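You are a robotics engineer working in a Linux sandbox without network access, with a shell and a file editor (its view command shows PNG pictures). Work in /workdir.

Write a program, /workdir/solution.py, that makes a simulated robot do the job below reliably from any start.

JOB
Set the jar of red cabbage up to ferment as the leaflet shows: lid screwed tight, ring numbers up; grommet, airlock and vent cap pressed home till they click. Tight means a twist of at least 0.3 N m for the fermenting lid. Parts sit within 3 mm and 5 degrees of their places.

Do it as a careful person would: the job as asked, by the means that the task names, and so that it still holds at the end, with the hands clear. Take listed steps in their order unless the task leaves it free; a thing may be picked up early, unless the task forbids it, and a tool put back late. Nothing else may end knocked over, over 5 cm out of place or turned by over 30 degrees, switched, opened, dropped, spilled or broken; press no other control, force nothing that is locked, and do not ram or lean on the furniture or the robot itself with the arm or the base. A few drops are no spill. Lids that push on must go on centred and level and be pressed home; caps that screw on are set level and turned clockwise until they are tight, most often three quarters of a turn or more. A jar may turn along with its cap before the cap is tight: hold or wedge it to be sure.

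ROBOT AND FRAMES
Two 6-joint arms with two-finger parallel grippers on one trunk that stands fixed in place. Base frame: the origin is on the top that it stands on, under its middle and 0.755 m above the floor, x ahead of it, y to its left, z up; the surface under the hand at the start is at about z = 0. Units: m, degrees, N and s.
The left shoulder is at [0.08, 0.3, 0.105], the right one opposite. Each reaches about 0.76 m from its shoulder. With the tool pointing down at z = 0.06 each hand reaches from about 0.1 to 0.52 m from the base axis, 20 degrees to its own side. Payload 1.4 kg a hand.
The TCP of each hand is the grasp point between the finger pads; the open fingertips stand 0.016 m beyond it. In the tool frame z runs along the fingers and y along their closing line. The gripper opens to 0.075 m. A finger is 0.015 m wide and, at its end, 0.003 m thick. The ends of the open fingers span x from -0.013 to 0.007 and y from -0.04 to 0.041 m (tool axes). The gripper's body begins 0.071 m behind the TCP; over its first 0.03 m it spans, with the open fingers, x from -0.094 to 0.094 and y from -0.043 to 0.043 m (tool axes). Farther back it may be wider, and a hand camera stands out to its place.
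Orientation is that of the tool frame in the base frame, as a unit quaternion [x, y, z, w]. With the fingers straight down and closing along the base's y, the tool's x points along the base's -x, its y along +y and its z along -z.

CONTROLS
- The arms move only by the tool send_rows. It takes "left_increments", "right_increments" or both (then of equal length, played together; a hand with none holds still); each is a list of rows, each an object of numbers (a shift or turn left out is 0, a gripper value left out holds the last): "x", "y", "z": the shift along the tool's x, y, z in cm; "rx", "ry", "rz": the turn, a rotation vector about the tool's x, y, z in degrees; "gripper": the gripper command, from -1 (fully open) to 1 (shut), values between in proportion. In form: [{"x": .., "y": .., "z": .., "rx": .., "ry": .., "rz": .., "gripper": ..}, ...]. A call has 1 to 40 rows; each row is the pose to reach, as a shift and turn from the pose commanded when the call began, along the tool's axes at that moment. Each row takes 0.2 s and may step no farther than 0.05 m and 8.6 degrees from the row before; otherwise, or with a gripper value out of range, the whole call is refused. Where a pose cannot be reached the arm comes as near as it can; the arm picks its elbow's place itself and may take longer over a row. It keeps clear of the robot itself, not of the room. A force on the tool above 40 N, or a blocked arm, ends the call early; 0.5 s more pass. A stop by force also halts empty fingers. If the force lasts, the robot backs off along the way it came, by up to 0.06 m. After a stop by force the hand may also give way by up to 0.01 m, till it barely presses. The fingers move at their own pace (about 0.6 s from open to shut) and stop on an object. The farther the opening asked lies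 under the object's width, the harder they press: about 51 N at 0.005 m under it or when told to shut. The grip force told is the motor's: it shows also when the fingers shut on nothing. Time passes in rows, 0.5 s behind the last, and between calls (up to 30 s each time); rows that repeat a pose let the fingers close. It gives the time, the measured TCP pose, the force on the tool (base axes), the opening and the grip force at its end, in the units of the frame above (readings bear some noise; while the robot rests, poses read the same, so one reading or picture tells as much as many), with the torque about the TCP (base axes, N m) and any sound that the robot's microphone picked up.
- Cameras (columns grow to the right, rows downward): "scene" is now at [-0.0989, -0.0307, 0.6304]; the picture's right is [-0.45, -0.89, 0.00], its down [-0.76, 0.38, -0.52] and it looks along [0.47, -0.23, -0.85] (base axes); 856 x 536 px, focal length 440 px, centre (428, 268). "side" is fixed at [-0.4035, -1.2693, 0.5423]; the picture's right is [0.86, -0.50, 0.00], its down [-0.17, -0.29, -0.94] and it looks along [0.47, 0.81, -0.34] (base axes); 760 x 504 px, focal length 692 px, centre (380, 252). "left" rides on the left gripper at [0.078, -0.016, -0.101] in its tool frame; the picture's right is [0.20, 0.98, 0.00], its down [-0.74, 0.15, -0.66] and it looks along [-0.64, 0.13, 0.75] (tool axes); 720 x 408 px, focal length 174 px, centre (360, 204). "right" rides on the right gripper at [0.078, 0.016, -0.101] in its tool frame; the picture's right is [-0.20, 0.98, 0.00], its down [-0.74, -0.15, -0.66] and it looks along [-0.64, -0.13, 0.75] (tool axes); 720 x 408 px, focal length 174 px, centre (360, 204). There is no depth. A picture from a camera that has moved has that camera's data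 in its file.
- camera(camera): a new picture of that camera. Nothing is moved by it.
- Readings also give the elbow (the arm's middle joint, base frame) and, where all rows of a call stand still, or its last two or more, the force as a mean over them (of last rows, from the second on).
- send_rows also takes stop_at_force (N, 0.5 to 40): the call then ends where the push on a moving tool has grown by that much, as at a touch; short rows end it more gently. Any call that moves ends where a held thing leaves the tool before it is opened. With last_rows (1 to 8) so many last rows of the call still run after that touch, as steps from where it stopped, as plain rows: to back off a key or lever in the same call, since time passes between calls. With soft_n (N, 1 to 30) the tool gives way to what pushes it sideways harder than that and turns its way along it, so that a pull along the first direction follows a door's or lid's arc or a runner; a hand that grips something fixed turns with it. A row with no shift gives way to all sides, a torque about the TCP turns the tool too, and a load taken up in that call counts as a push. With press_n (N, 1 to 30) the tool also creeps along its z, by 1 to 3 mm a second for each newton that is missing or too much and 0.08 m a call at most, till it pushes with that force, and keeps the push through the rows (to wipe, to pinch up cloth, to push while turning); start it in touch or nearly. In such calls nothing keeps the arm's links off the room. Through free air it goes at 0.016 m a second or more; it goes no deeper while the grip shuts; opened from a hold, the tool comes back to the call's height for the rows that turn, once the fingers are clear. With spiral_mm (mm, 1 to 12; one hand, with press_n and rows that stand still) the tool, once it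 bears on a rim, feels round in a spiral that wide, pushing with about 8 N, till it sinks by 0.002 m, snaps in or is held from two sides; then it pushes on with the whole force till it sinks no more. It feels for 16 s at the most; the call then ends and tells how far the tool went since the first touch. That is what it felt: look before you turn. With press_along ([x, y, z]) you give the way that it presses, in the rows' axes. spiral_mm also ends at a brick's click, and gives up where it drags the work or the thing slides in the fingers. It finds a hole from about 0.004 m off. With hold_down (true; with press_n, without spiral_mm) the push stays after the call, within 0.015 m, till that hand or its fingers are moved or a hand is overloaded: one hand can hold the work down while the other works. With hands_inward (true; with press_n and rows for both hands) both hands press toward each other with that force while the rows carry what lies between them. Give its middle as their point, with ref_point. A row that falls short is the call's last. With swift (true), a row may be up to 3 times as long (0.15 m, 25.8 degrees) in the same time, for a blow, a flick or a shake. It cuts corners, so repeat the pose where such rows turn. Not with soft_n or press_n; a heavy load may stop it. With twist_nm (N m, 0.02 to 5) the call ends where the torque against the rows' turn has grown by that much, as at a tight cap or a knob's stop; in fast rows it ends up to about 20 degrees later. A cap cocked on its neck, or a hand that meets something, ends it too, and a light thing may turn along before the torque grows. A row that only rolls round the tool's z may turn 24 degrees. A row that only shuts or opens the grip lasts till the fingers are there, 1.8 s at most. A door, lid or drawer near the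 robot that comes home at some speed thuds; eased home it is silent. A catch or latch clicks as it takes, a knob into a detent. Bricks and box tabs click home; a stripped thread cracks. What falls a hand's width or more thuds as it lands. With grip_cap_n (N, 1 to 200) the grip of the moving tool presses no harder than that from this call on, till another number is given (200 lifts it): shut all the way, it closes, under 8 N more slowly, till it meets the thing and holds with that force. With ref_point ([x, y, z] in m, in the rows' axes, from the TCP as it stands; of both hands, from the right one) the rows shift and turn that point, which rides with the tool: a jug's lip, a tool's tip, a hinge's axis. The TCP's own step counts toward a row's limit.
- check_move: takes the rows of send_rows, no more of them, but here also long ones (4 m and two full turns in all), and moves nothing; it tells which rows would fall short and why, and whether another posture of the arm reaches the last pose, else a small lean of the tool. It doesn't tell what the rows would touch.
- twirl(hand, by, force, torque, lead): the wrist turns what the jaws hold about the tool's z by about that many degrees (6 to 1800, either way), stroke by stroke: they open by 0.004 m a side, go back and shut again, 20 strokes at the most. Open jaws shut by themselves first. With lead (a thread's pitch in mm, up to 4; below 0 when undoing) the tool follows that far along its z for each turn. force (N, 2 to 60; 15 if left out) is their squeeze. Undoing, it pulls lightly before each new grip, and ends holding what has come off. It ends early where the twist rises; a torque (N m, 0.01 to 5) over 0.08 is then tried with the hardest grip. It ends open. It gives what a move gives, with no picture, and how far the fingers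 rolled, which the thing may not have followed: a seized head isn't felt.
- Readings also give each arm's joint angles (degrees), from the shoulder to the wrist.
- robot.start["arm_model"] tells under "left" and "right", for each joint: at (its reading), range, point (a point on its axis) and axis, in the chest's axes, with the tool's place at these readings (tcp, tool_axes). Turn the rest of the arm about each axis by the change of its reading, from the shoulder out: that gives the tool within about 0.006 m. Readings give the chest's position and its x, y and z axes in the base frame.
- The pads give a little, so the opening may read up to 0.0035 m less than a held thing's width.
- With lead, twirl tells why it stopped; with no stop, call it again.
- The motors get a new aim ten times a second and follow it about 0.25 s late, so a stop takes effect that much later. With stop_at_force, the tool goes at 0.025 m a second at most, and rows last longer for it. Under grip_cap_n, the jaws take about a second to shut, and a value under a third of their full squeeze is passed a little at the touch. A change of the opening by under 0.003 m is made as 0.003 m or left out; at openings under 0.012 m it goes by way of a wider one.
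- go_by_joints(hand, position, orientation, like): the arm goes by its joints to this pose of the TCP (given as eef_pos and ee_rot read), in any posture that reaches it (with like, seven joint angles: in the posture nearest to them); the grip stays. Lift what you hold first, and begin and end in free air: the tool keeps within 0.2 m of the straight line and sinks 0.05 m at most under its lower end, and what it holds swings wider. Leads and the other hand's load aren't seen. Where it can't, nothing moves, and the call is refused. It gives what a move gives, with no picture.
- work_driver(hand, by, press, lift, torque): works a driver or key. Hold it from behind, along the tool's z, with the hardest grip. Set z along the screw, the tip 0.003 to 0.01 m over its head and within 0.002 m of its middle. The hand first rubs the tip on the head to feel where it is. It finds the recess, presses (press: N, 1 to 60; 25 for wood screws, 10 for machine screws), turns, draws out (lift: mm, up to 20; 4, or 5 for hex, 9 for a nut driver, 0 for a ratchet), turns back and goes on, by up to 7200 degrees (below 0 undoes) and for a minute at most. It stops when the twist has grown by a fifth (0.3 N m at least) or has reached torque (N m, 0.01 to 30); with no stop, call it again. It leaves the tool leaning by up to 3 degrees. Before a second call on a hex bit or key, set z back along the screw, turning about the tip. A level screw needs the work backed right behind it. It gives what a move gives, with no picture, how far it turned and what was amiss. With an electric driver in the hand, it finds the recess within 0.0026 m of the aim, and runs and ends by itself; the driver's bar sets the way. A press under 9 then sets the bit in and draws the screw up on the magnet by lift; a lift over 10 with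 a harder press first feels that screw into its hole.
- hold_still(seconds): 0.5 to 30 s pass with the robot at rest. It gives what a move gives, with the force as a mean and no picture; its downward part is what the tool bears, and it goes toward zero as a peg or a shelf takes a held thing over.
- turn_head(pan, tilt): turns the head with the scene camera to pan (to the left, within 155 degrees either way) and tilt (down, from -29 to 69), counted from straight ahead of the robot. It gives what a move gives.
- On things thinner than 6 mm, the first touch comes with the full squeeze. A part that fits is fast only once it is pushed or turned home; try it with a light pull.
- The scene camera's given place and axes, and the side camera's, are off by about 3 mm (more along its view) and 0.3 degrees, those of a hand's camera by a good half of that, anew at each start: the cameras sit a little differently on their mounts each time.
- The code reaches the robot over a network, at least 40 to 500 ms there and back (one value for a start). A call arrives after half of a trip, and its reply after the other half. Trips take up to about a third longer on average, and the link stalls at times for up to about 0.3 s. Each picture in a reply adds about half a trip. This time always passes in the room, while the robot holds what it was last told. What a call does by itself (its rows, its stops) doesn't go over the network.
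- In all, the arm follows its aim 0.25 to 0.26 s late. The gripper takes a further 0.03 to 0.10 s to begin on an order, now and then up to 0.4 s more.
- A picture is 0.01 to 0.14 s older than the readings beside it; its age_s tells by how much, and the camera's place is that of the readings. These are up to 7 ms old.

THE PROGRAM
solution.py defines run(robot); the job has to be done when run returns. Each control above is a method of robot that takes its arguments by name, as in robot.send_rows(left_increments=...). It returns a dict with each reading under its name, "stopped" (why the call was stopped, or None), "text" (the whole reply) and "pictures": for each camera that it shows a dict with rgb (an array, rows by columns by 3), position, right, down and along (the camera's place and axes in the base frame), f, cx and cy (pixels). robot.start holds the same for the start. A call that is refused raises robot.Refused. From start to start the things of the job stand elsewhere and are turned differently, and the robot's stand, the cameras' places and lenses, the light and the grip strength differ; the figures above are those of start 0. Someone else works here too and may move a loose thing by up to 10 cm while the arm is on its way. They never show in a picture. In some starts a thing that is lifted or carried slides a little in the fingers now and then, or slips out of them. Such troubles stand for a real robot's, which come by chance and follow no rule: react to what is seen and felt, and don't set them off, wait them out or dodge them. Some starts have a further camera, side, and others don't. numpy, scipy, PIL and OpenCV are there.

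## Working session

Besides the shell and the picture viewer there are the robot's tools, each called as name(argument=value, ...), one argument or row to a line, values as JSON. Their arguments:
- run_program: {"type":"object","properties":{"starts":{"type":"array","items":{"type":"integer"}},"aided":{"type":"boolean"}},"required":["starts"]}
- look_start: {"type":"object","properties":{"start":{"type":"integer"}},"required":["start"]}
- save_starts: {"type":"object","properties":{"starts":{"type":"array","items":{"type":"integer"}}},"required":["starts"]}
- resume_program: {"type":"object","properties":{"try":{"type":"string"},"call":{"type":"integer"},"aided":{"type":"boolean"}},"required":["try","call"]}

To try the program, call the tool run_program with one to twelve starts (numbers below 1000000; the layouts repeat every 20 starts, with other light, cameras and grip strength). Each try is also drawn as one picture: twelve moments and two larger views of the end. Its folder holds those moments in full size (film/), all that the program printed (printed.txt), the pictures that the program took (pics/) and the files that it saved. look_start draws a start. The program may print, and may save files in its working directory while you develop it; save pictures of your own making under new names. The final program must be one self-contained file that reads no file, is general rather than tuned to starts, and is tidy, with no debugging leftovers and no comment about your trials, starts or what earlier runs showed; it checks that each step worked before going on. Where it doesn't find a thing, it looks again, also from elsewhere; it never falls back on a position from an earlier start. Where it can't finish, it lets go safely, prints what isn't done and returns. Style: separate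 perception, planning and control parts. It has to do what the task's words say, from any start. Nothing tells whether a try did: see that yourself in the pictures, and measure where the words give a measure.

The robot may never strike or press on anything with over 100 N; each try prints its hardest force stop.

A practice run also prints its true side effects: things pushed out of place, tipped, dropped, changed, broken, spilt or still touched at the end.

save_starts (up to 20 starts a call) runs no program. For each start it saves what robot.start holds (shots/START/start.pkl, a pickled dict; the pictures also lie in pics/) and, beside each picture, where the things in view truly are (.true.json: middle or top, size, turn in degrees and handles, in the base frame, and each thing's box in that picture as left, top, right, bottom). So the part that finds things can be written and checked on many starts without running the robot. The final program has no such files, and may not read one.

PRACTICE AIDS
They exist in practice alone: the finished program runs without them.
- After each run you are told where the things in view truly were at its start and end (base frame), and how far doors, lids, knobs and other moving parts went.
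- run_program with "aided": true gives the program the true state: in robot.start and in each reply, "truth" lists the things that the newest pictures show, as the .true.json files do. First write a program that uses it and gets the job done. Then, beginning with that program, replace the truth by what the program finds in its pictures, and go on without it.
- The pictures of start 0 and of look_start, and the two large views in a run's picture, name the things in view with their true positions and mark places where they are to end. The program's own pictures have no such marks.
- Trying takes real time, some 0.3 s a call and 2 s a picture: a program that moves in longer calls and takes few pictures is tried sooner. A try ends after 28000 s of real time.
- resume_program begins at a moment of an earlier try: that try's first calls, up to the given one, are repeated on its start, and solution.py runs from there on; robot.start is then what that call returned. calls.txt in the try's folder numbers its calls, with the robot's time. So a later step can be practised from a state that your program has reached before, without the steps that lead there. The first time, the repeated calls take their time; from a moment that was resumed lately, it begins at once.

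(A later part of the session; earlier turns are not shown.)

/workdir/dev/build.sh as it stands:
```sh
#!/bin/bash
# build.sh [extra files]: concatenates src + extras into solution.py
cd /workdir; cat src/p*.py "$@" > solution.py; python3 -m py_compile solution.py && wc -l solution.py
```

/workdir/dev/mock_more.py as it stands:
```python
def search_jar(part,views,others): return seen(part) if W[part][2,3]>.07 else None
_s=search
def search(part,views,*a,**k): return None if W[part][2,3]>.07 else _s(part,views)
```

```bash
cd /workdir && cat dev/hooks.py dev/sum.sh dev/sec.sh && cat dev/mock.py | head -150
```

```text
# ---- dev hooks
import pickle as _pk, time as _time
np.set_printoptions(linewidth=200,precision=2,suppress=True)
_LOG=[]; _TRUTH={}; _txt=open('log.txt','w'); _G={'calls':0,'tag':'survey','rows':[],'n':0}
def say(*a): print(*a,file=_txt,flush=True)
_call=Rig.call
def _c(self,control,**k):
    _G['calls']+=1
    r=_call(self,control,**k)
    if 'clock' in r: _G['moved']=_G['calls']
    for t in r.get('truth',[]) or []: _TRUTH[t['name']]=dict(t,at=_G['calls'])
    if r.get('stopped'): say('STOPPED',r['stopped'])
    for key in r:
        if key not in self.robot.start and key not in('pictures',) and 'mean force' not in key and 'joints allow' not in key and key not in('taken','stops so far'): say('  key',key,r[key])
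    for w in ('click','thud','crack','sound'):
        if w in r.get('text',''): say('  SOUND',[l for l in r['text'].split('\n') if w in l]); break
    return r
Rig.call=_c
_look=Rig.look
_pf=open('log.pkl','wb')
def _l(self,camera,things=(),picture=None):
    p=picture or self.picture(camera)
    v=_look(self,camera,things,p)
    p=dict(p); p['rgb']=cv2.imencode('.png',p['rgb'],[cv2.IMWRITE_PNG_COMPRESSION,1])[1]
    v.n=len(_LOG); _LOG.append(1)
    _pk.dump(dict(tag=_G['tag'],cam=camera,pic=p,last={k:x for k,x in self.readings.items() if k not in('pictures','text','truth')},truth=dict(_TRUTH),T=v.T,cov=v.cov,fit=v.fit,base=self.sight.base,
        gain=np.median(self.sight.gains[camera],0) if self.sight.gains[camera] else 1,states={k:m.state.copy() for k,m in self.sight.models.items()},blocks=[(b.corners,b.planes) for b in v.blocks]),_pf); _pf.flush()
    if v.fit<0.6: say('  pic',v.n,camera,'fit %.2f'%v.fit)
    return v
Rig.look=_l
def begin(room):
    _G['room']=room; st=room.rig.robot.start
    _pk.dump({k:v for k,v in st.items() if k!='pictures'},open('start.pkl','wb'))
    for t in st.get('truth',[]) or []: _TRUTH[t['name']]=dict(t,at=0)
def _key(r): return '%.1f_%.4f_%.4f'%(r['clock'],r['left_eef_pos'][0],r['right_eef_pos'][0])
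def save_state():
    room=_G['room']; rig=room.rig; st=rig.robot.start
    d=dict(start={k:st[k] for k in('arm_model','chest position')},pictures={c:st['pictures'][c] for c in SIDES},base=rig.sight.base,gains=rig.sight.gains,
        models={k:{a:getattr(m,a) for a in('state','cov','seen_at') if hasattr(m,a)} for k,m in rig.sight.models.items()},
        hands={k:{a:getattr(h,a) for a in('aim','bias','way','load','lost')} for k,h in rig.hands.items()},calls=_G.get('moved',0),truth=_TRUTH,
        loose={p.name:(s.T,s.cov) for p,s in room.loose.items()},placed={p.name:(s.T,s.cov) for p,s in room.placed.items()})
    _pk.dump(d,open('state_%s.pkl'%_key(rig.readings),'wb'))
_prepare=prepare
def prepare(robot):
    if robot.start['clock']<1: return _prepare(robot)
    import glob
    num=lambda k: np.array([float(x) for x in k.split('_')])*(.002,1,1)
    f=min(glob.glob('/workdir/runs/*/state_*.pkl'),key=lambda f: norm(num(f.split('state_')[1][:-4])-num(_key(robot.start))))
    mid=globals().get('MID_STEP')
    if mid:
        here=robot.camera(camera='scene')['truth']
        run_=max(glob.glob('/workdir/runs/%s'%mid),key=lambda r: sum(t['name']==u['name'] and norm(np.subtract(t['centre'],u['centre']))<.003 for t in here for u in _pk.load(open(r+'/start.pkl','rb'))['truth']))
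        f=max((f for f in glob.glob(run_+'/state_*.pkl') if float(f.split('state_')[1].split('_')[0])<robot.start['clock']),key=lambda f: float(f.split('state_')[1].split('_')[0]))
    say('resumed',_key(robot.start),f); d=_pk.load(open(f,'rb'))
    robot.start.update(d['start']); robot.start['pictures']=d['pictures']; rig=Rig(robot); S=rig.sight; S.base,S.gains=d['base'],d['gains']
    S.models={l.name:ArmModel(S.arms[l.name],S.base,l.told) for l in S.lenses.values()}; S.models['scene']=HeadModel(S.base)
    for k,x in d['models'].items(): S.models[k].__dict__.update(x)
    for k,x in d['hands'].items(): rig.hands[k].__dict__.update(x)
    room=Room(rig); P={p.name:p for p in(*PARTS,JAR)}; _G['calls']=d['calls']; _TRUTH.update(d['truth'])
    room.loose,room.placed=({P[n]:Sighting(P[n],*x) for n,x in d[k].items()} for k in('loose','placed'))
    rig.clicks=room.clicks_due=sum(s.finish=='click' and s.part in room.placed for s in LEAFLET)
    begin(room)
    if mid:
        part=next(s.part for s in LEAFLET if s.part not in room.placed); room.handled.add(part); room.loose.pop(part,None)
        for h in rig.hands.values(): h.aim,h.way,h.load,h.lost=h.q+h.bias,np.zeros(6),np.zeros(6),True
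        room.empty_hands()
    return room
def mark(step):
    _G['tag']=step.part.name; _G['rows']=[]; _G['n']=LEAFLET.index(step)+1; save_state()
    say('==',step.part.name,'t=%.0f'%_G['room'].rig.readings['clock'],'resume at',_G.get('moved',0),'cpu %.0f'%_time.process_time())
def in_tool(tool,goal):
    d=difference(tool,goal); return np.r_[goal[:3,:3].T@d[:3]/MM,goal[:3,:3].T@d[3:]/DEG]
def tell(s):
    out='%s q%.2f (m%.2f s%.2f sh%.1f) at %s tilt %.1f'%(s.part.name.split()[-1],s.quality,s.match,s.sharp,s.shown,np.round(s.place/MM,1),angle_between(s.axis,UP)/DEG)
    t=_TRUTH.get({'jar':'jar of red cabbage'}.get(s.part.name,s.part.name)); b=_TRUTH.get('fermenting board')
    if t and b and s.part is not JAR: out+=' | true %s tilt %s%s'%(np.round((np.array(t['centre'])-np.r_[b['centre'][:2],0])/MM),t['tilt'],'' if t['at']>=_G['calls']-2 else ' (old)')
    return out
def _crop(v,ss,size=230):
    c=v.project(ss[0].place[None])[0]; r=max(ss[0].part.shape.reach*1.45,.028)*v.focal/v.depth(ss[0].place)*max(1,norm(ss[0].place-v.eye)/v.depth(ss[0].place))**.7
    sc=size/2/r; up=unit(v.project(ss[0].place[None]+UP*1e-3)[0]-c); R=np.array([[-up[1],up[0]],[-up[0],-up[1]]])*sc
    M=np.c_[R,size/2-R@c]
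    im=cv2.warpAffine((np.clip(v.image/255,0,1)**.75*255).astype(np.uint8),M,(size,size),flags=cv2.INTER_CUBIC)
    for q,col in zip(ss,[(255,0,255)]+[(0,255,255)]*9):
        P=q.part.shape.outline(q.T,v.eye)[0]; ok=v.sees(P,[o.solid for o in ss if o is not q])
        for p in v.project(P[ok])@M[:,:2].T+M[:,2]: cv2.circle(im,(int(p[0]*16),int(p[1]*16)),11,col,-1,cv2.LINE_AA,4)
    return im
_ff=open('fits.pkl','wb')
def note(label,ss,expected=None):
    vs={}
    for s in ss:
        for e in getattr(s,'edges',[]): vs.setdefault(e.view.n,e.view)
    say(' ',label,'c%d'%_G['calls'],'pics',list(vs),tell(ss[0]),*(['moved',in_tool(ss[0].seen@turn(Z,0),expected)[:5]] if expected is not None else []))
    if ss[1:]: say('      ',*['%s s%.2f sh%.1f'%(s.part.name.split()[-1],s.sharp,s.shown)+(str(np.round(s.place/MM,1)) if s.part is PLATE else '') for s in ss[1:]],'cam',np.round(difference(ss[0].seen,ss[0].T)[:3]/MM,1))
    _pk.dump(dict(label=label,tag=_G['tag'],parts=[(s.part.name,s.T,s.quality) for s in ss],views={n:v.T for n,v in vs.items()}),_ff); _ff.flush()
    for n,v in list(vs.items())[:1 if label=='look' else 2]:
        im=_crop(v,ss); cv2.putText(im,'%s %d'%(label,n),(3,14),0,.45,(255,255,0),1); _G['rows'].append(im)
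    ims=_G['rows'][-30:]; ims=ims+[np.zeros_like(ims[0])]*(-len(ims)%6) if ims else []
    if ims: cv2.imwrite('ov%d.jpg'%_G['n'],np.vstack([np.hstack(ims[i:i+6]) for i in range(0,len(ims),6)])[...,::-1])
def truly(part):
    t=_TRUTH.get(part.name); b=_TRUTH.get('fermenting board')
    return 'true %s tilt %s%s'%(np.round((np.array(t['centre'])-np.r_[b['centre'][:2],0])/MM),t['tilt'],'' if t['at']>=_G['calls']-2 else ' (old)') if t and b else ''
def finish():
    room=_G.get('room')
    if room:
        room.rig.picture('scene'); say('== end t=%.0f cpu %.0f calls %d'%(room.rig.readings['clock'],_time.process_time(),_G['calls']))
        for st in LEAFLET: say('  FINAL',st.part.name,truly(st.part))
_run=run
def run(robot):
    try: _run(robot)
    except Exception as e:
        import traceback; say(traceback.format_exc()); print('CRASH',repr(e)[:80])
#!/bin/bash
# sum.sh NNN : troubles and final offsets of a batch
for d in /workdir/runs/$1_*; do echo "--- $(basename $d) $(grep '^== end' $d/log.txt)"; grep -E "^==|TROUBLE|LOST|Trace|Error|thud|crack|sunk|setting|DROP|on jar|not on the" $d/log.txt | grep -v SOUND | awk '/^==/{t=$0;next}{if(t){split(t,a," t=");print " ["a[1]" t="a[2]"]";t=""} print}' | sed 's/; the commanded pose is now the measured one//' | cut -c1-${2:-150}
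grep FINAL $d/log.txt | sed -E 's/.*true \[ *(-?[0-9]+)\. +(-?[0-9]+)\. +(-?[0-9]+)\.\] tilt ([0-9]+).*/\1,\2,\3t\4/' | xargs echo "  final"; done
#!/bin/bash
# sec.sh run pattern : prints one step's section of the log
awk -v p="$2" '/^== /{on=($0 ~ p)} on' /workdir/runs/$1/log.txt | cut -c1-${3:-170}
"""dry run of the job's logic: python3 dev/mock.py layout fault_rate seed [v]"""
import sys,glob,pickle,json,time
exec(''.join(open(f).read() for f in sorted(glob.glob('/workdir/src/p*.py'))))
np.set_printoptions(linewidth=200,precision=1,suppress=True)
L,RATE,SEED=int(sys.argv[1]),float(sys.argv[2]),int(sys.argv[3]); V=len(sys.argv)>4; rng=np.random.default_rng(SEED)
def say(*a):
    if V or str(a[0]).startswith(('TROUBLE','FAULT','==','  setting','  LOST')): print(*a,flush=True)
note=begin=lambda *a:None
tell=lambda s:np.round(s.place/MM); truly=lambda p:str(np.round(W[p][:3,3]/MM)); in_tool=lambda a,b:''
def mark(step): say('==',step.part.name,'calls',R.n); R.step=step
def finish(): print('END calls',R.n,np.array([norm((W[p]-home(p))[:3,3])/MM for p in STEP_OF]),'turn %.0f'%(R.turn/DEG),'snapped',len(R.snapped),'min gap %.0f'%(R.gap/MM))
st=pickle.load(open(f'/workdir/shots/{L}/start.pkl','rb'))
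t={t['name']:t for c in('side','left','right','scene') for f in glob.glob(f'/workdir/shots/{L}/pics/000_{c}.true.json') for t in json.load(open(f))['things']}
b=np.array(t['fermenting board']['centre'])*(1,1,0)
def true_pose(t):
    c=np.array(t['centre'])-b; tilt=t['tilt']*DEG
    if tilt>1: return along_axis(c,np.r_[-np.sin(tilt)*np.array([np.cos(t['yaw']*DEG),np.sin(t['yaw']*DEG)]),np.cos(tilt)])
    be=np.abs(c[:2])-BOARD_HALF; return along_axis(c,UP*np.cos(tilt)+np.eye(3)[be.argmax()]*np.sign(c)*np.sin(tilt))
W={p:true_pose(t[p.name]) for p in PARTS}
FRICTION=FRICTION*1e-3; _ST=STIFFNESS
def fault(k): return rng.uniform()<RATE*k
def scatter(p):
    for _ in range(99):
        spot=np.r_[rng.uniform(-100,100),rng.uniform(-290,290),0]*MM
        if norm(spot)>.12 and all(norm((W[o][:3,3]-spot)[:2])>.07 for o in W if o is not p): break
    g=ways_to_rest(p,spot); W[p]=g[rng.integers(len(g))][0]
class Robot:
    class Refused(Exception): pass
    def __init__(s):
        s.start=st; s.r={k:v for k,v in st.items() if k!='pictures'}; s.n=0; s.held={}; s.turn=0; s.snapped=set(); s.gap=1; s.step=None
        s.cmd={h:pose(st[h+'_eef_pos'],Rotation.from_quat(st[h+'_ee_rot']).as_matrix()) for h in SIDES}
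    def put(s,h,T):
        s.r=dict(s.r,**{h+'_eef_pos':T[:3,3].copy(),h+'_ee_rot':Rotation.from_matrix(T[:3,:3]).as_quat()},stopped=None,heard=None); s.n+=1
    def camera(s,camera): s.n+=1; return {'pictures':{camera:st['pictures'][camera]}}
    def turn_head(s,**k): return s.r
    def go_by_joints(s,hand,position,orientation):
        s.cmd[hand]=pose(position,Rotation.from_quat(orientation).as_matrix()); s.put(hand,s.cmd[hand]); return s.r
    def send_rows(s,grip_cap_n=None,**k):
        (key,rows),=k.items(); h=key.split('_')[0]; hand=RIG.hands[h]; last=np.eye(4); assert 0<len(rows)<=40
        for r in rows:
            T=pose(np.array([r['x'],r['y'],r['z']])/100,spin(np.array([r['rx'],r['ry'],r['rz']])*DEG)); d=difference(T,last); last=T
            assert np.isfinite(T).all()
            if norm(d[:3])>.05 or norm(d[3:])>8.6*DEG: print('REFUSED',norm(d[:3]),norm(d[3:])/DEG); raise s.Refused('step')
        before=hand.tool; T=s.cmd[h]=s.cmd[h]@last; s.put(h,T); RIG.readings=s.r; g=rows[-1].get('gripper'); p=s.step and s.step.part
        if h in s.held:
            if g is None and fault(.01) and not s.step.engaged(home(s.step.base),W[p]): say('FAULT slide'); s.held[h]=s.held[h]@turn(Y,rng.normal()*10*DEG)@pose((0,0,-2*MM))
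            W[p]=hand.tool@s.held[h]; o=s.step.offset(home(s.step.base),W[p])
            if norm(o[:2])<.012:
                floor=s.step.seat+(np.clip(1-s.turn/(520*DEG),0,1)*6*MM if p is LID else 0) if not fault(.1) or s.step.engaged(home(s.step.base),before@s.held[h]) else s.step.entry
                if o[2]<floor: s.put(h,pose(UP*(floor-o[2]))@T); RIG.readings=s.r; W[p]=hand.tool@s.held[h]
                if p is LID and o[2]<-.004: s.turn-=difference(hand.tool,before)[5]; s.r[h+'_moment']=np.array([0,0,.13+max(0,s.turn-520*DEG)*2.5]); s.r[h+'_wrist_force']=np.zeros(3)
            elif g is None and fault(.03): say('FAULT slip'); del s.held[h]; scatter(p); s.r.update({'stopped':'left the tool',h+'_grip_width':0.0})
        if g is not None:
            w=(1-g)/2*.075
            if g<1 and s.held.pop(h,None) is not None and W[p][2,3]<.06: W[p]=settled(p,W[p])
            if g<1 and p is FLOAT and s.step.engaged(home(AIRLOCK),W[p]): W[p]=home(p)
            if g==1 and h in s.held: w=s.r[h+'_grip_width']
            elif g==1 and p and norm(W[p][:3,3]-hand.tool[:3,3])<.06 and not fault(.05):
                w=round((s.r[h+'_grip_width']-WIDTH[0])*0+WIDTH[0],4); s.held[h]=inverse(hand.tool)@W[p]
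            s.r[h+'_grip_width']=w
        elif fault(.003): say('FAULT stop'); s.r['stopped']='force'; s.cmd[h]=hand.arm.forward(hand.q)
        if hand.load.any() and getattr(s,'force',0)>18 and p not in s.snapped and not fault(.2): s.snapped.add(p); s.r['heard']='snap'
        if ROOM: s.gap=min(s.gap,hand.body.gaps(hand.q,[o for o in ROOM.obstacles(hand,p,s.step and s.step.base) if o is not BOARD and o is not JAR_WALL and o is not CABBAGE])[0,:-1].min())
        return s.r
R=Robot(); ROOM=None; WIDTH=[0]
_take=Room.take
def take(self,hand,part,hold,width): WIDTH[0]=width; return _take(self,hand,part,hold,width)
Room.take=take
_push=Work.push
def push(self,f): R.force=f; _push(self,f); R.force=0
Work.push=push
_follow=Hand.follow
def follow(self,*a,**k):
    global STIFFNESS
    STIFFNESS=_ST*1e6
    try: _follow(self,*a,**k)
    finally: STIFFNESS=_ST
Hand.follow=follow
_press=Hand.press
def press(self,q,point,force): self.follow(q[None],self.model.torques(q,point,force))
Hand.press=press
def anchor(self,picture):
    self.base=pose(-b); self.models={h:ArmModel(self.arms[h],self.base,self.lenses[h].told) for h in SIDES}; self.models['scene']=HeadModel(self.base); return True
Sight.anchor=anchor
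_ri=Room.__init__
def ri(self,rig):
    global RIG,ROOM; _ri(self,rig); RIG,ROOM=rig,self
Room.__init__=ri
def view(self,name,picture,joints,openings,things=()):
    v=View(name,picture); v.T,v.cov=self.models[name].predict(v.told if name=='scene' else joints[name]); v.fit=1; v.n=0; return v
Sight.view=view
def seen(p,q=.8,noise=.4):
    s=Sighting(p,nudged(W[p],rng.normal(size=6)*np.repeat([noise*MM,noise*DEG],3)),LOOSE); s.match=s.sharp=q; s.shown=2; s.ends_told=True; return s
def search(part,views,*a,**k): return None if fault(.2) else seen(part)
def look_over(known,view,earlier,others):
    if fault(.1) and W[known.part][2,3]<.06: say('FAULT moved'); scatter(known.part)
    return seen(known.part) if norm(W[known.part][:3,3]-known.place)<.02 else None
def examine(part,views,spot,others,*a): return seen(part,.8 if norm(W[part][:3,3]-spot)<.02 else .2)
sunk_float=lambda views: W[FLOAT] if norm((W[FLOAT]-home(FLOAT))[:3,3])<.004 else None
def gauge(guess,marks,views,others): return [seen(guess.part,.8 if norm(W[guess.part][:3,3]-guess.place)<.015 and not fault(.03) else .1)]+[seen(PLATE) if m.part is PLATE else m for m in marks]
exec(open('/workdir/dev/mock_more.py').read())
t0=time.time(); run(R); print('%.0f s'%(time.time()-t0))
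```

```bash
cd /workdir && export OMP_NUM_THREADS=1 OPENBLAS_NUM_THREADS=1 && cat dev/mock_more.py && grep -n "BRINK\|at_brink\|ROLLERS\|PEDESTAL_GUARD\|GUARD_GAP\|own_gap" src/*.py && dev/build.sh dev/hooks.py
```

```text
def search_jar(part,views,others): return seen(part) if W[part][2,3]>.07 else None
_s=search
def search(part,views,*a,**k): return None if W[part][2,3]>.07 else _s(part,views)
src/p1_z_parts.py:59:ROLLERS = (GROMMET, AIRLOCK, FLOAT)
src/p2_robot.py:25:PEDESTAL_GUARD = Block(np.concatenate([Block.box((-x, x), (-y, y), (-105, -32)).corners for x, y in ((50, 103), (27, 122))]))
src/p5_plan.py:8:SELF_GAP, GUARD_GAP = 8 * MM, 12 * MM
src/p5_plan.py:11:BRINK = 17 * MM
src/p5_plan.py:45:    def own_gap(self, q):
src/p5_plan.py:52:        return np.min([gap(PEDESTAL_GUARD, pose(self.model.arm.foot), told[-1])]
src/p5_plan.py:54:                         for frames, margin in ((true, SELF_GAP), (told, GUARD_GAP)) for i in (0, 1)], 0)
src/p5_plan.py:65:            gaps[folded, -2] = np.minimum(gaps[folded, -2], self.own_gap(np.atleast_2d(q)[folded]))
src/p5_plan.py:238:    return [(hold, width, cost + 1.2 * (part not in ROLLERS and hold[Z, Z] > -0.55)) for hold, width, cost in holds]
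src/p5_plan.py:368:def at_brink(T):
src/p5_plan.py:371:    behind, under, ahead = ground(T[:3, 3] + np.outer((-BRINK, 0, BRINK), across))
src/p7_job.py:851:        if part in room.loose and at_brink(room.loose[part].T):
src/p7_job.py:864:        for part in ROLLERS:
3150 solution.py
```

run_program(
  starts=[163,164,178,187,198,183,184,207],
  aided=true,
)

```text
start 163: the program ran to its end; ended at 893 s after 533 calls; force stops 0; side effects: none; picture: runs/042_start163/film.png
truly, at the start (base frame, m): press plate middle [0.278, 0.068, 0.033], turned -64.0 degrees; stoneware weight middle [0.401, 0.103, 0.028], turned -86.0 degrees; day counter ring middle [0.184, -0.242, 0.017], turned -108.0 degrees; airlock float middle [0.324, -0.245, 0.026], turned -108.0 degrees; fermenting lid middle [0.199, 0.187, 0.037], turned -85.0 degrees; grommet middle [0.315, -0.173, 0.021], turned -90.0 degrees; airlock middle [0.413, -0.305, 0.028], turned -59.0 degrees; vent cap middle [0.346, -0.32, 0.018], turned 99.0 degrees; jar of red cabbage middle [0.3, -0.07, 0.075], turned -90.0 degrees; candlestick middle [0.645, 0.319, 0.07], turned -73.0 degrees; dinner candle middle [0.645, 0.32, 0.238], turned 111.0 degrees; fermenting board middle [0.3, -0.07, 0.019], turned -90.0 degrees; candlestick middle [0.649, 0.474, 0.07], turned -83.0 degrees; dinner candle middle [0.649, 0.475, 0.238], turned 101.0 degrees; leaflet middle [0.665, 0.0, 0.133], turned -90.0 degrees
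truly, at the end (base frame, m): press plate middle [0.301, -0.07, 0.113], turned -62.0 degrees; stoneware weight middle [0.3, -0.07, 0.111], turned -109.0 degrees; day counter ring middle [0.299, -0.07, 0.164], turned 9.0 degrees; airlock float middle [0.3, -0.07, 0.212], turned -77.0 degrees; fermenting lid middle [0.3, -0.07, 0.146], turned 136.0 degrees; grommet middle [0.3, -0.07, 0.171], turned -160.0 degrees; airlock middle [0.3, -0.07, 0.203], turned -132.0 degrees; vent cap middle [0.3, -0.07, 0.239], turned 152.0 degrees; jar of red cabbage middle [0.3, -0.07, 0.075], turned -93.0 degrees; fermenting board middle [0.3, -0.07, 0.019], turned -90.0 degrees; dinner candle middle [0.649, 0.475, 0.238], turned 101.0 degrees; dinner candle middle [0.645, 0.32, 0.238], turned 111.0 degrees; candlestick middle [0.649, 0.474, 0.07], turned -83.0 degrees; candlestick middle [0.645, 0.319, 0.07], turned -73.0 degrees
truly, parts that move: serving turntable turns from 0 (shut) to 360 (open) degrees: -0 at the start, -0 to -0 on the way, -0 at the end

start 164: the program ran to its end; ended at 826 s after 481 calls; force stops 0; side effects: none; picture: runs/042_start164/film.png
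truly, at the start (base frame, m): press plate middle [0.249, 0.131, 0.033], turned -105.0 degrees; stoneware weight middle [0.449, 0.099, 0.022], turned 23.0 degrees; day counter ring middle [0.309, -0.301, 0.012], turned 92.0 degrees; airlock float middle [0.401, -0.055, 0.026], turned 75.0 degrees; fermenting lid middle [0.256, 0.261, 0.037], turned -11.0 degrees; grommet middle [0.209, -0.225, 0.021], turned 174.0 degrees; airlock middle [0.415, 0.006, 0.028], turned 134.0 degrees; vent cap middle [0.354, -0.194, 0.018], turned 120.0 degrees; salt shaker middle [0.566, -0.511, 0.06], turned -123.0 degrees; jar of red cabbage middle [0.3, 0.03, 0.075], turned -90.0 degrees; serving turntable middle [0.645, -0.435, 0.022], turned to -0.0 degrees (shut 0.0, open 360.0); fermenting board middle [0.3, 0.03, 0.019], turned -90.0 degrees; candlestick middle [0.677, 0.407, 0.07], turned -111.0 degrees; dinner candle middle [0.677, 0.408, 0.238], turned 74.0 degrees; leaflet middle [0.665, 0.1, 0.133], turned -90.0 degrees; pepper shaker middle [0.609, -0.539, 0.06], turned -123.0 degrees
truly, at the end (base frame, m): press plate middle [0.3, 0.031, 0.113], turned -103.0 degrees; stoneware weight middle [0.3, 0.03, 0.111], turned -3.0 degrees; day counter ring middle [0.3, 0.031, 0.164], turned -124.0 degrees; airlock float middle [0.3, 0.031, 0.212], turned 88.0 degrees; fermenting lid middle [0.3, 0.03, 0.146], turned 135.0 degrees; grommet middle [0.3, 0.03, 0.171], turned -159.0 degrees; airlock middle [0.3, 0.03, 0.203], turned -148.0 degrees; vent cap middle [0.3, 0.03, 0.239], turned 160.0 degrees; salt shaker middle [0.566, -0.511, 0.06], turned -123.0 degrees; pepper shaker middle [0.609, -0.539, 0.06], turned -123.0 degrees; jar of red cabbage middle [0.3, 0.03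, 0.075], turned -92.0 degrees; dinner candle middle [0.677, 0.408, 0.238], turned 74.0 degrees; fermenting board middle [0.3, 0.03, 0.019], turned -90.0 degrees; serving turntable middle [0.645, -0.435, 0.022], turned to -0.0 degrees (shut 0.0, open 360.0)
truly, parts that move: serving turntable turns from 0 (shut) to 360 (open) degrees: -0 at the start, -0 to -0 on the way, -0 at the end

start 178: the program ran to its end; ended at 853 s after 486 calls; force stops 0; side effects: none; picture: runs/042_start178/film.png
truly, at the start (base frame, m): press plate middle [0.31, -0.122, 0.033], turned -71.0 degrees; stoneware weight middle [0.413, 0.109, 0.028], turned -107.0 degrees; day counter ring middle [0.21, -0.064, 0.017], turned 6.0 degrees; airlock float middle [0.208, 0.027, 0.026], turned -161.0 degrees; fermenting lid middle [0.234, 0.324, 0.037], turned 35.0 degrees; grommet middle [0.196, -0.165, 0.021], turned -115.0 degrees; airlock middle [0.409, -0.263, 0.028], turned -79.0 degrees; vent cap middle [0.424, -0.161, 0.016], turned -171.0 degrees; candlestick middle [0.641, 0.401, 0.07], turned -62.0 degrees; dinner candle middle [0.64, 0.402, 0.238], turned 123.0 degrees; jar of red cabbage middle [0.3, 0.03, 0.075], turned -90.0 degrees; fermenting board middle [0.3, 0.03, 0.019], turned -90.0 degrees; leaflet middle [0.665, 0.1, 0.133], turned -90.0 degrees; serving turntable middle [0.67, -0.513, 0.022], turned to -0.0 degrees (shut 0.0, open 360.0); salt shaker middle [0.646, -0.621, 0.06], turned -89.0 degrees; candlestick middle [0.689, 0.573, 0.07], turned -85.0 degrees
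truly, at the end (base frame, m): press plate middle [0.301, 0.03, 0.113], turned -48.0 degrees; stoneware weight middle [0.301, 0.03, 0.111], turned -133.0 degrees; day counter ring middle [0.3, 0.031, 0.164], turned -14.0 degrees; airlock float middle [0.301, 0.031, 0.212], turned -143.0 degrees; fermenting lid middle [0.3, 0.03, 0.146], turned -97.0 degrees; grommet middle [0.3, 0.03, 0.171], turned -117.0 degrees; airlock middle [0.3, 0.03, 0.203], turned 147.0 degrees; vent cap middle [0.3, 0.03, 0.239], turned -135.0 degrees; dinner candle middle [0.64, 0.402, 0.238], turned 123.0 degrees; jar of red cabbage middle [0.3, 0.03, 0.075], turned -92.0 degrees; candlestick middle [0.641, 0.401, 0.07], turned -62.0 degrees; fermenting board middle [0.3, 0.03, 0.019], turned -90.0 degrees
truly, parts that move: serving turntable turns from 0 (shut) to 360 (open) degrees: -0 at the start, -0 to -0 on the way, -0 at the end

start 187: the program ran to its end; ended at 731 s after 463 calls; force stops 0; side effects: none; picture: runs/042_start187/film.png
truly, at the start (base frame, m): press plate middle [0.245, 0.065, 0.033], turned -90.0 degrees; stoneware weight middle [0.429, -0.016, 0.025], turned -123.0 degrees; day counter ring middle [0.171, -0.194, 0.014], turned 113.0 degrees; airlock float middle [0.312, -0.266, 0.026], turned -111.0 degrees; fermenting lid middle [0.233, 0.179, 0.037], turned -66.0 degrees; grommet middle [0.186, -0.127, 0.021], turned 5.0 degrees; airlock middle [0.483, -0.216, 0.016], turned -20.0 degrees; vent cap middle [0.395, -0.104, 0.018], turned -15.0 degrees; jar of red cabbage middle [0.3, -0.07, 0.075], turned -90.0 degrees; dinner candle middle [0.649, 0.305, 0.238], turned 66.0 degrees; candlestick middle [0.649, 0.304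, 0.07], turned -118.0 degrees; fermenting board middle [0.3, -0.07, 0.019], turned -90.0 degrees; serving turntable middle [0.65, -0.512, 0.022], turned to -0.0 degrees (shut 0.0, open 360.0); dinner candle middle [0.7, 0.489, 0.238], turned 98.0 degrees; candlestick middle [0.701, 0.488, 0.07], turned -86.0 degrees; leaflet middle [0.665, 0.0, 0.133], turned -90.0 degrees
truly, at the end (base frame, m): press plate middle [0.301, -0.072, 0.113], turned -104.0 degrees; stoneware weight middle [0.3, -0.071, 0.111], turned -144.0 degrees; day counter ring middle [0.3, -0.069, 0.164], turned -162.0 degrees; airlock float middle [0.3, -0.069, 0.213], turned -78.0 degrees; fermenting lid middle [0.3, -0.07, 0.146], turned 137.0 degrees; grommet middle [0.3, -0.07, 0.171], turned 15.0 degrees; airlock middle [0.3, -0.07, 0.203], turned 18.0 degrees; vent cap middle [0.3, -0.07, 0.239], turned -90.0 degrees; jar of red cabbage middle [0.3, -0.07, 0.075], turned -95.0 degrees; fermenting board middle [0.3, -0.07, 0.019], turned -90.0 degrees; dinner candle middle [0.649, 0.305, 0.238], turned 66.0 degrees; candlestick middle [0.649, 0.304, 0.07], turned -118.0 degrees
truly, parts that move: serving turntable turns from 0 (shut) to 360 (open) degrees: -0 at the start, -0 to -0 on the way, -0 at the end

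start 198: the program ran to its end; ended at 842 s after 522 calls; force stops 0; side effects: none; picture: runs/042_start198/film.png
truly, at the start (base frame, m): press plate middle [0.31, -0.122, 0.033], turned -71.0 degrees; stoneware weight middle [0.413, 0.109, 0.028], turned -107.0 degrees; day counter ring middle [0.21, -0.064, 0.017], turned 6.0 degrees; airlock float middle [0.208, 0.027, 0.026], turned -161.0 degrees; fermenting lid middle [0.234, 0.324, 0.037], turned 35.0 degrees; grommet middle [0.196, -0.165, 0.021], turned -115.0 degrees; airlock middle [0.409, -0.263, 0.028], turned -79.0 degrees; vent cap middle [0.424, -0.161, 0.016], turned -171.0 degrees; candlestick middle [0.641, 0.401, 0.07], turned -62.0 degrees; dinner candle middle [0.64, 0.402, 0.238], turned 123.0 degrees; jar of red cabbage middle [0.3, 0.03, 0.075], turned -90.0 degrees; fermenting board middle [0.3, 0.03, 0.019], turned -90.0 degrees; leaflet middle [0.665, 0.1, 0.133], turned -90.0 degrees; serving turntable middle [0.67, -0.513, 0.022], turned to -0.0 degrees (shut 0.0, open 360.0); salt shaker middle [0.646, -0.621, 0.06], turned -89.0 degrees; candlestick middle [0.689, 0.573, 0.07], turned -85.0 degrees
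truly, at the end (base frame, m): press plate middle [0.301, 0.03, 0.113], turned -52.0 degrees; stoneware weight middle [0.3, 0.03, 0.111], turned -130.0 degrees; day counter ring middle [0.3, 0.03, 0.164], turned 9.0 degrees; airlock float middle [0.3, 0.03, 0.212], turned -146.0 degrees; fermenting lid middle [0.3, 0.03, 0.146], turned -99.0 degrees; grommet middle [0.3, 0.03, 0.171], turned -118.0 degrees; airlock middle [0.3, 0.03, 0.203], turned -175.0 degrees; vent cap middle [0.3, 0.03, 0.239], turned -133.0 degrees; dinner candle middle [0.64, 0.402, 0.238], turned 123.0 degrees; jar of red cabbage middle [0.3, 0.03, 0.075], turned -93.0 degrees; candlestick middle [0.641, 0.401, 0.07], turned -62.0 degrees; fermenting board middle [0.3, 0.03, 0.019], turned -90.0 degrees
truly, parts that move: serving turntable turns from 0 (shut) to 360 (open) degrees: -0 at the start, -0 to -0 on the way, -0 at the end

start 183: the program ran to its end; ended at 938 s after 497 calls; force stops 0; side effects: none; picture: runs/042_start183/film.png
truly, at the start (base frame, m): press plate middle [0.278, 0.068, 0.033], turned -64.0 degrees; stoneware weight middle [0.401, 0.103, 0.028], turned -86.0 degrees; day counter ring middle [0.184, -0.242, 0.017], turned -108.0 degrees; airlock float middle [0.324, -0.245, 0.026], turned -108.0 degrees; fermenting lid middle [0.199, 0.187, 0.037], turned -85.0 degrees; grommet middle [0.315, -0.173, 0.021], turned -90.0 degrees; airlock middle [0.413, -0.305, 0.028], turned -59.0 degrees; vent cap middle [0.346, -0.32, 0.018], turned 99.0 degrees; jar of red cabbage middle [0.3, -0.07, 0.075], turned -90.0 degrees; candlestick middle [0.645, 0.319, 0.07], turned -73.0 degrees; dinner candle middle [0.645, 0.32, 0.238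], turned 111.0 degrees; fermenting board middle [0.3, -0.07, 0.019], turned -90.0 degrees; candlestick middle [0.649, 0.474, 0.07], turned -83.0 degrees; dinner candle middle [0.649, 0.475, 0.238], turned 101.0 degrees; leaflet middle [0.665, 0.0, 0.133], turned -90.0 degrees
truly, at the end (base frame, m): press plate middle [0.298, -0.069, 0.113], turned -58.0 degrees; stoneware weight middle [0.299, -0.07, 0.111], turned -110.0 degrees; day counter ring middle [0.3, -0.071, 0.164], turned -7.0 degrees; airlock float middle [0.301, -0.07, 0.212], turned -73.0 degrees; fermenting lid middle [0.3, -0.071, 0.146], turned 140.0 degrees; grommet middle [0.3, -0.071, 0.171], turned -163.0 degrees; airlock middle [0.3, -0.071, 0.203], turned -158.0 degrees; vent cap middle [0.3, -0.071, 0.239], turned 153.0 degrees; jar of red cabbage middle [0.3, -0.071, 0.075], turned -92.0 degrees; fermenting board middle [0.3, -0.07, 0.019], turned -90.0 degrees; dinner candle middle [0.649, 0.475, 0.238], turned 101.0 degrees; dinner candle middle [0.645, 0.32, 0.238], turned 111.0 degrees; candlestick middle [0.649, 0.474, 0.07], turned -83.0 degrees; candlestick middle [0.645, 0.319, 0.07], turned -73.0 degrees
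truly, parts that move: serving turntable turns from 0 (shut) to 360 (open) degrees: -0 at the start, -0 to -0 on the way, -0 at the end

start 184: the program ran to its end; ended at 869 s after 450 calls; force stops 0; side effects: none; picture: runs/042_start184/film.png
truly, at the start (base frame, m): press plate middle [0.249, 0.131, 0.033], turned -105.0 degrees; stoneware weight middle [0.449, 0.099, 0.022], turned 23.0 degrees; day counter ring middle [0.309, -0.301, 0.012], turned 92.0 degrees; airlock float middle [0.401, -0.055, 0.026], turned 75.0 degrees; fermenting lid middle [0.256, 0.261, 0.037], turned -11.0 degrees; grommet middle [0.209, -0.225, 0.021], turned 174.0 degrees; airlock middle [0.415, 0.006, 0.028], turned 134.0 degrees; vent cap middle [0.354, -0.194, 0.018], turned 120.0 degrees; salt shaker middle [0.566, -0.511, 0.06], turned -123.0 degrees; jar of red cabbage middle [0.3, 0.03, 0.075], turned -90.0 degrees; serving turntable middle [0.645, -0.435, 0.022], turned to -0.0 degrees (shut 0.0, open 360.0); fermenting board middle [0.3, 0.03, 0.019], turned -90.0 degrees; candlestick middle [0.677, 0.407, 0.07], turned -111.0 degrees; dinner candle middle [0.677, 0.408, 0.238], turned 74.0 degrees; leaflet middle [0.665, 0.1, 0.133], turned -90.0 degrees; pepper shaker middle [0.609, -0.539, 0.06], turned -123.0 degrees
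truly, at the end (base frame, m): press plate middle [0.299, 0.031, 0.113], turned -94.0 degrees; stoneware weight middle [0.298, 0.03, 0.111], turned -4.0 degrees; day counter ring middle [0.3, 0.031, 0.164], turned -123.0 degrees; airlock float middle [0.3, 0.032, 0.212], turned 72.0 degrees; fermenting lid middle [0.3, 0.031, 0.146], turned 143.0 degrees; grommet middle [0.3, 0.031, 0.171], turned -159.0 degrees; airlock middle [0.3, 0.031, 0.203], turned 172.0 degrees; vent cap middle [0.3, 0.031, 0.239], turned 143.0 degrees; salt shaker middle [0.566, -0.511, 0.06], turned -123.0 degrees; pepper shaker middle [0.609, -0.539, 0.06], turned -123.0 degrees; jar of red cabbage middle [0.3, 0.031, 0.075], turned -91.0 degrees; dinner candle middle [0.677, 0.408, 0.238], turned 74.0 degrees; fermenting board middle [0.3, 0.03, 0.019], turned -90.0 degrees; serving turntable middle [0.645, -0.435, 0.022], turned to -0.0 degrees (shut 0.0, open 360.0)
truly, parts that move: serving turntable turns from 0 (shut) to 360 (open) degrees: -0 at the start, -0 to -0 on the way, -0 at the end

start 207: the program ran to its end; ended at 812 s after 443 calls; force stops 0; side effects: none; picture: runs/042_start207/film.png
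truly, at the start (base frame, m): press plate middle [0.245, 0.065, 0.033], turned -90.0 degrees; stoneware weight middle [0.429, -0.016, 0.025], turned -123.0 degrees; day counter ring middle [0.171, -0.194, 0.014], turned 113.0 degrees; airlock float middle [0.312, -0.266, 0.026], turned -111.0 degrees; fermenting lid middle [0.233, 0.179, 0.037], turned -66.0 degrees; grommet middle [0.186, -0.127, 0.021], turned 5.0 degrees; airlock middle [0.483, -0.216, 0.016], turned -20.0 degrees; vent cap middle [0.395, -0.104, 0.018], turned -15.0 degrees; jar of red cabbage middle [0.3, -0.07, 0.075], turned -90.0 degrees; dinner candle middle [0.649, 0.305, 0.238], turned 66.0 degrees; candlestick middle [0.649, 0.304, 0.07], turned -118.0 degrees; fermenting board middle [0.3, -0.07, 0.019], turned -90.0 degrees; serving turntable middle [0.65, -0.512, 0.022], turned to -0.0 degrees (shut 0.0, open 360.0); dinner candle middle [0.7, 0.489, 0.238], turned 98.0 degrees; candlestick middle [0.701, 0.488, 0.07], turned -86.0 degrees; leaflet middle [0.665, 0.0, 0.133], turned -90.0 degrees
truly, at the end (base frame, m): press plate middle [0.299, -0.07, 0.113], turned -113.0 degrees; stoneware weight middle [0.299, -0.071, 0.111], turned -169.0 degrees; day counter ring middle [0.3, -0.069, 0.164], turned -155.0 degrees; airlock float middle [0.301, -0.069, 0.212], turned -75.0 degrees; fermenting lid middle [0.3, -0.07, 0.146], turned 138.0 degrees; grommet middle [0.3, -0.07, 0.171], turned 17.0 degrees; airlock middle [0.3, -0.07, 0.203], turned 17.0 degrees; vent cap middle [0.3, -0.07, 0.239], turned -85.0 degrees; jar of red cabbage middle [0.3, -0.07, 0.075], turned -94.0 degrees; fermenting board middle [0.3, -0.07, 0.019], turned -90.0 degrees; dinner candle middle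 [0.649, 0.305, 0.238], turned 66.0 degrees; serving turntable middle [0.65, -0.512, 0.022], turned to -0.0 degrees (shut 0.0, open 360.0); candlestick middle [0.649, 0.304, 0.07], turned -118.0 degrees
truly, parts that move: serving turntable turns from 0 (shut) to 360 (open) degrees: -0 at the start, -0 to -0 on the way, -0 at the end
```

```bash
cd /workdir && dev/sum.sh 042 170; grep -H "securing" runs/042_*/log.txt; grep -c STOPPED runs/042_*/log.txt; grep -h "SOUND" runs/042_*/log.txt | sort | uniq -c | sort -rn | head
```

```text
--- 042_start163 == end t=893 cpu 120 calls 533
  setting down at [ -30. -260.   27.] [1. 0. 0.] cost 3.595106446820677
 [== stoneware weight t=181 resume at 93 cpu 40]
TROUBLE the stoneware weight is not in its place true [  0.   2. 111.] tilt 0 
 [== day counter ring t=464 resume at 285 cpu 64]
  setting down at [-60. 140.  17.] [ 0. -0.  1.] cost 5.749781130464292
 [== airlock float t=742 resume at 439 cpu 103]
    sunk float 0.069 [-0. -0.  0.]
  final 1,0,113t0 0,0,111t0 0,0,146t0 -1,0,164t0 0,0,171t0 0,0,203t0 0,0,212t0 0,0,239t0
--- 042_start164 == end t=826 cpu 130 calls 481
  setting down at [ -10. -160.   27.] [-0.87 -0.5   0.  ] cost 5.375648852096926
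 [== airlock t=516 resume at 317 cpu 76]
  setting down at [-40. 200.  27.] [-0.5  -0.87 -0.  ] cost 3.806584031545507
 [== airlock float t=683 resume at 391 cpu 113]
    sunk float 0.063 [ 0.4 -0.   0. ]
  final 0,1,113t0 0,0,111t0 0,0,146t0 0,1,164t0 0,0,171t0 0,0,203t0 0,1,212t0 0,0,239t0
--- 042_start178 == end t=853 cpu 105 calls 486
  setting down at [  60. -240.   27.] [0.87 0.5  0.  ] cost 3.818884715843536
 [== airlock float t=691 resume at 391 cpu 87]
    sunk float 0.046 [ 0.8 -0.   0. ]
  final 1,0,113t0 1,0,111t0 0,0,146t0 0,1,164t0 0,0,171t0 0,0,203t0 1,1,212t0 0,0,239t0
--- 042_start183 == end t=937 cpu 132 calls 497
  setting down at [ -30. -260.   27.] [1. 0. 0.] cost 3.404723343062847
 [== day counter ring t=428 resume at 228 cpu 66]
  setting down at [-60. 140.  17.] [0. 0. 1.] cost 4.756625762832126
 [== airlock float t=764 resume at 392 cpu 112]
    sunk float 0.087 [ 1.2 -0.   0. ]
  final -2,1,113t0 -1,0,111t0 0,-1,146t0 0,-1,164t0 0,-1,171t0 0,-1,203t0 1,0,212t0 0,-1,239t0
--- 042_start184 == end t=869 cpu 108 calls 450
  setting down at [ -10. -160.   27.] [-1.  0.  0.] cost 4.824661686967003
 [== airlock float t=696 resume at 359 cpu 90]
    sunk float 0.057 [-0.   0.8  0. ]
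  final -1,1,113t0 -2,0,111t0 0,1,146t0 0,1,164t0 0,1,171t0 0,1,203t0 0,2,212t0 0,1,239t0
--- 042_start187 == end t=731 cpu 89 calls 463
 [== airlock float t=581 resume at 372 cpu 72]
    sunk float 0.078 [ 0.4  -0.    0.75]
  final 1,-2,113t0 0,-1,111t0 0,0,146t0 0,1,164t0 0,0,171t0 0,0,203t0 0,1,213t0 0,0,239t0
--- 042_start198 == end t=842 cpu 106 calls 522
  setting down at [  60. -240.   27.] [0.87 0.5  0.  ] cost 3.8365676526509285
 [== stoneware weight t=181 resume at 96 cpu 39]
TROUBLE the stoneware weight is not in its place true [  1.  -1. 111.] tilt 0 
 [== airlock float t=678 resume at 419 cpu 87]
    sunk float 0.053 [-0.4 -0.   0. ]
  final 1,0,113t0 0,0,111t0 0,0,146t0 0,0,164t0 0,0,171t0 0,0,203t0 0,0,212t0 0,0,239t0
--- 042_start207 == end t=811 cpu 96 calls 443
 [== airlock float t=628 resume at 342 cpu 75]
    sunk float 0.082 [ 0.8  -0.    0.75]
  final -1,0,113t0 -1,-1,111t0 0,0,146t0 0,1,164t0 0,0,171t0 0,0,203t0 1,1,212t0 0,0,239t0
runs/042_start163/log.txt:securing airlock ('right', np.float64(30.0), np.float64(4.782133140639269))
runs/042_start164/log.txt:securing airlock ('right', np.float64(30.0), np.float64(7.396090805055285))
runs/042_start178/log.txt:securing airlock ('right', np.float64(30.0), np.float64(5.2789668646783525))
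runs/042_start183/log.txt:securing airlock ('right', np.float64(30.0), np.float64(4.758483281354118))
runs/042_start184/log.txt:securing airlock ('right', np.float64(30.0), np.float64(7.005099369437243))
runs/042_start198/log.txt:securing airlock ('right', np.float64(30.0), np.float64(5.238179858340387))
runs/042_start163/log.txt:0
runs/042_start164/log.txt:0
runs/042_start178/log.txt:0
runs/042_start183/log.txt:0
runs/042_start184/log.txt:0
runs/042_start187/log.txt:0
runs/042_start198/log.txt:0
runs/042_start207/log.txt:0
```

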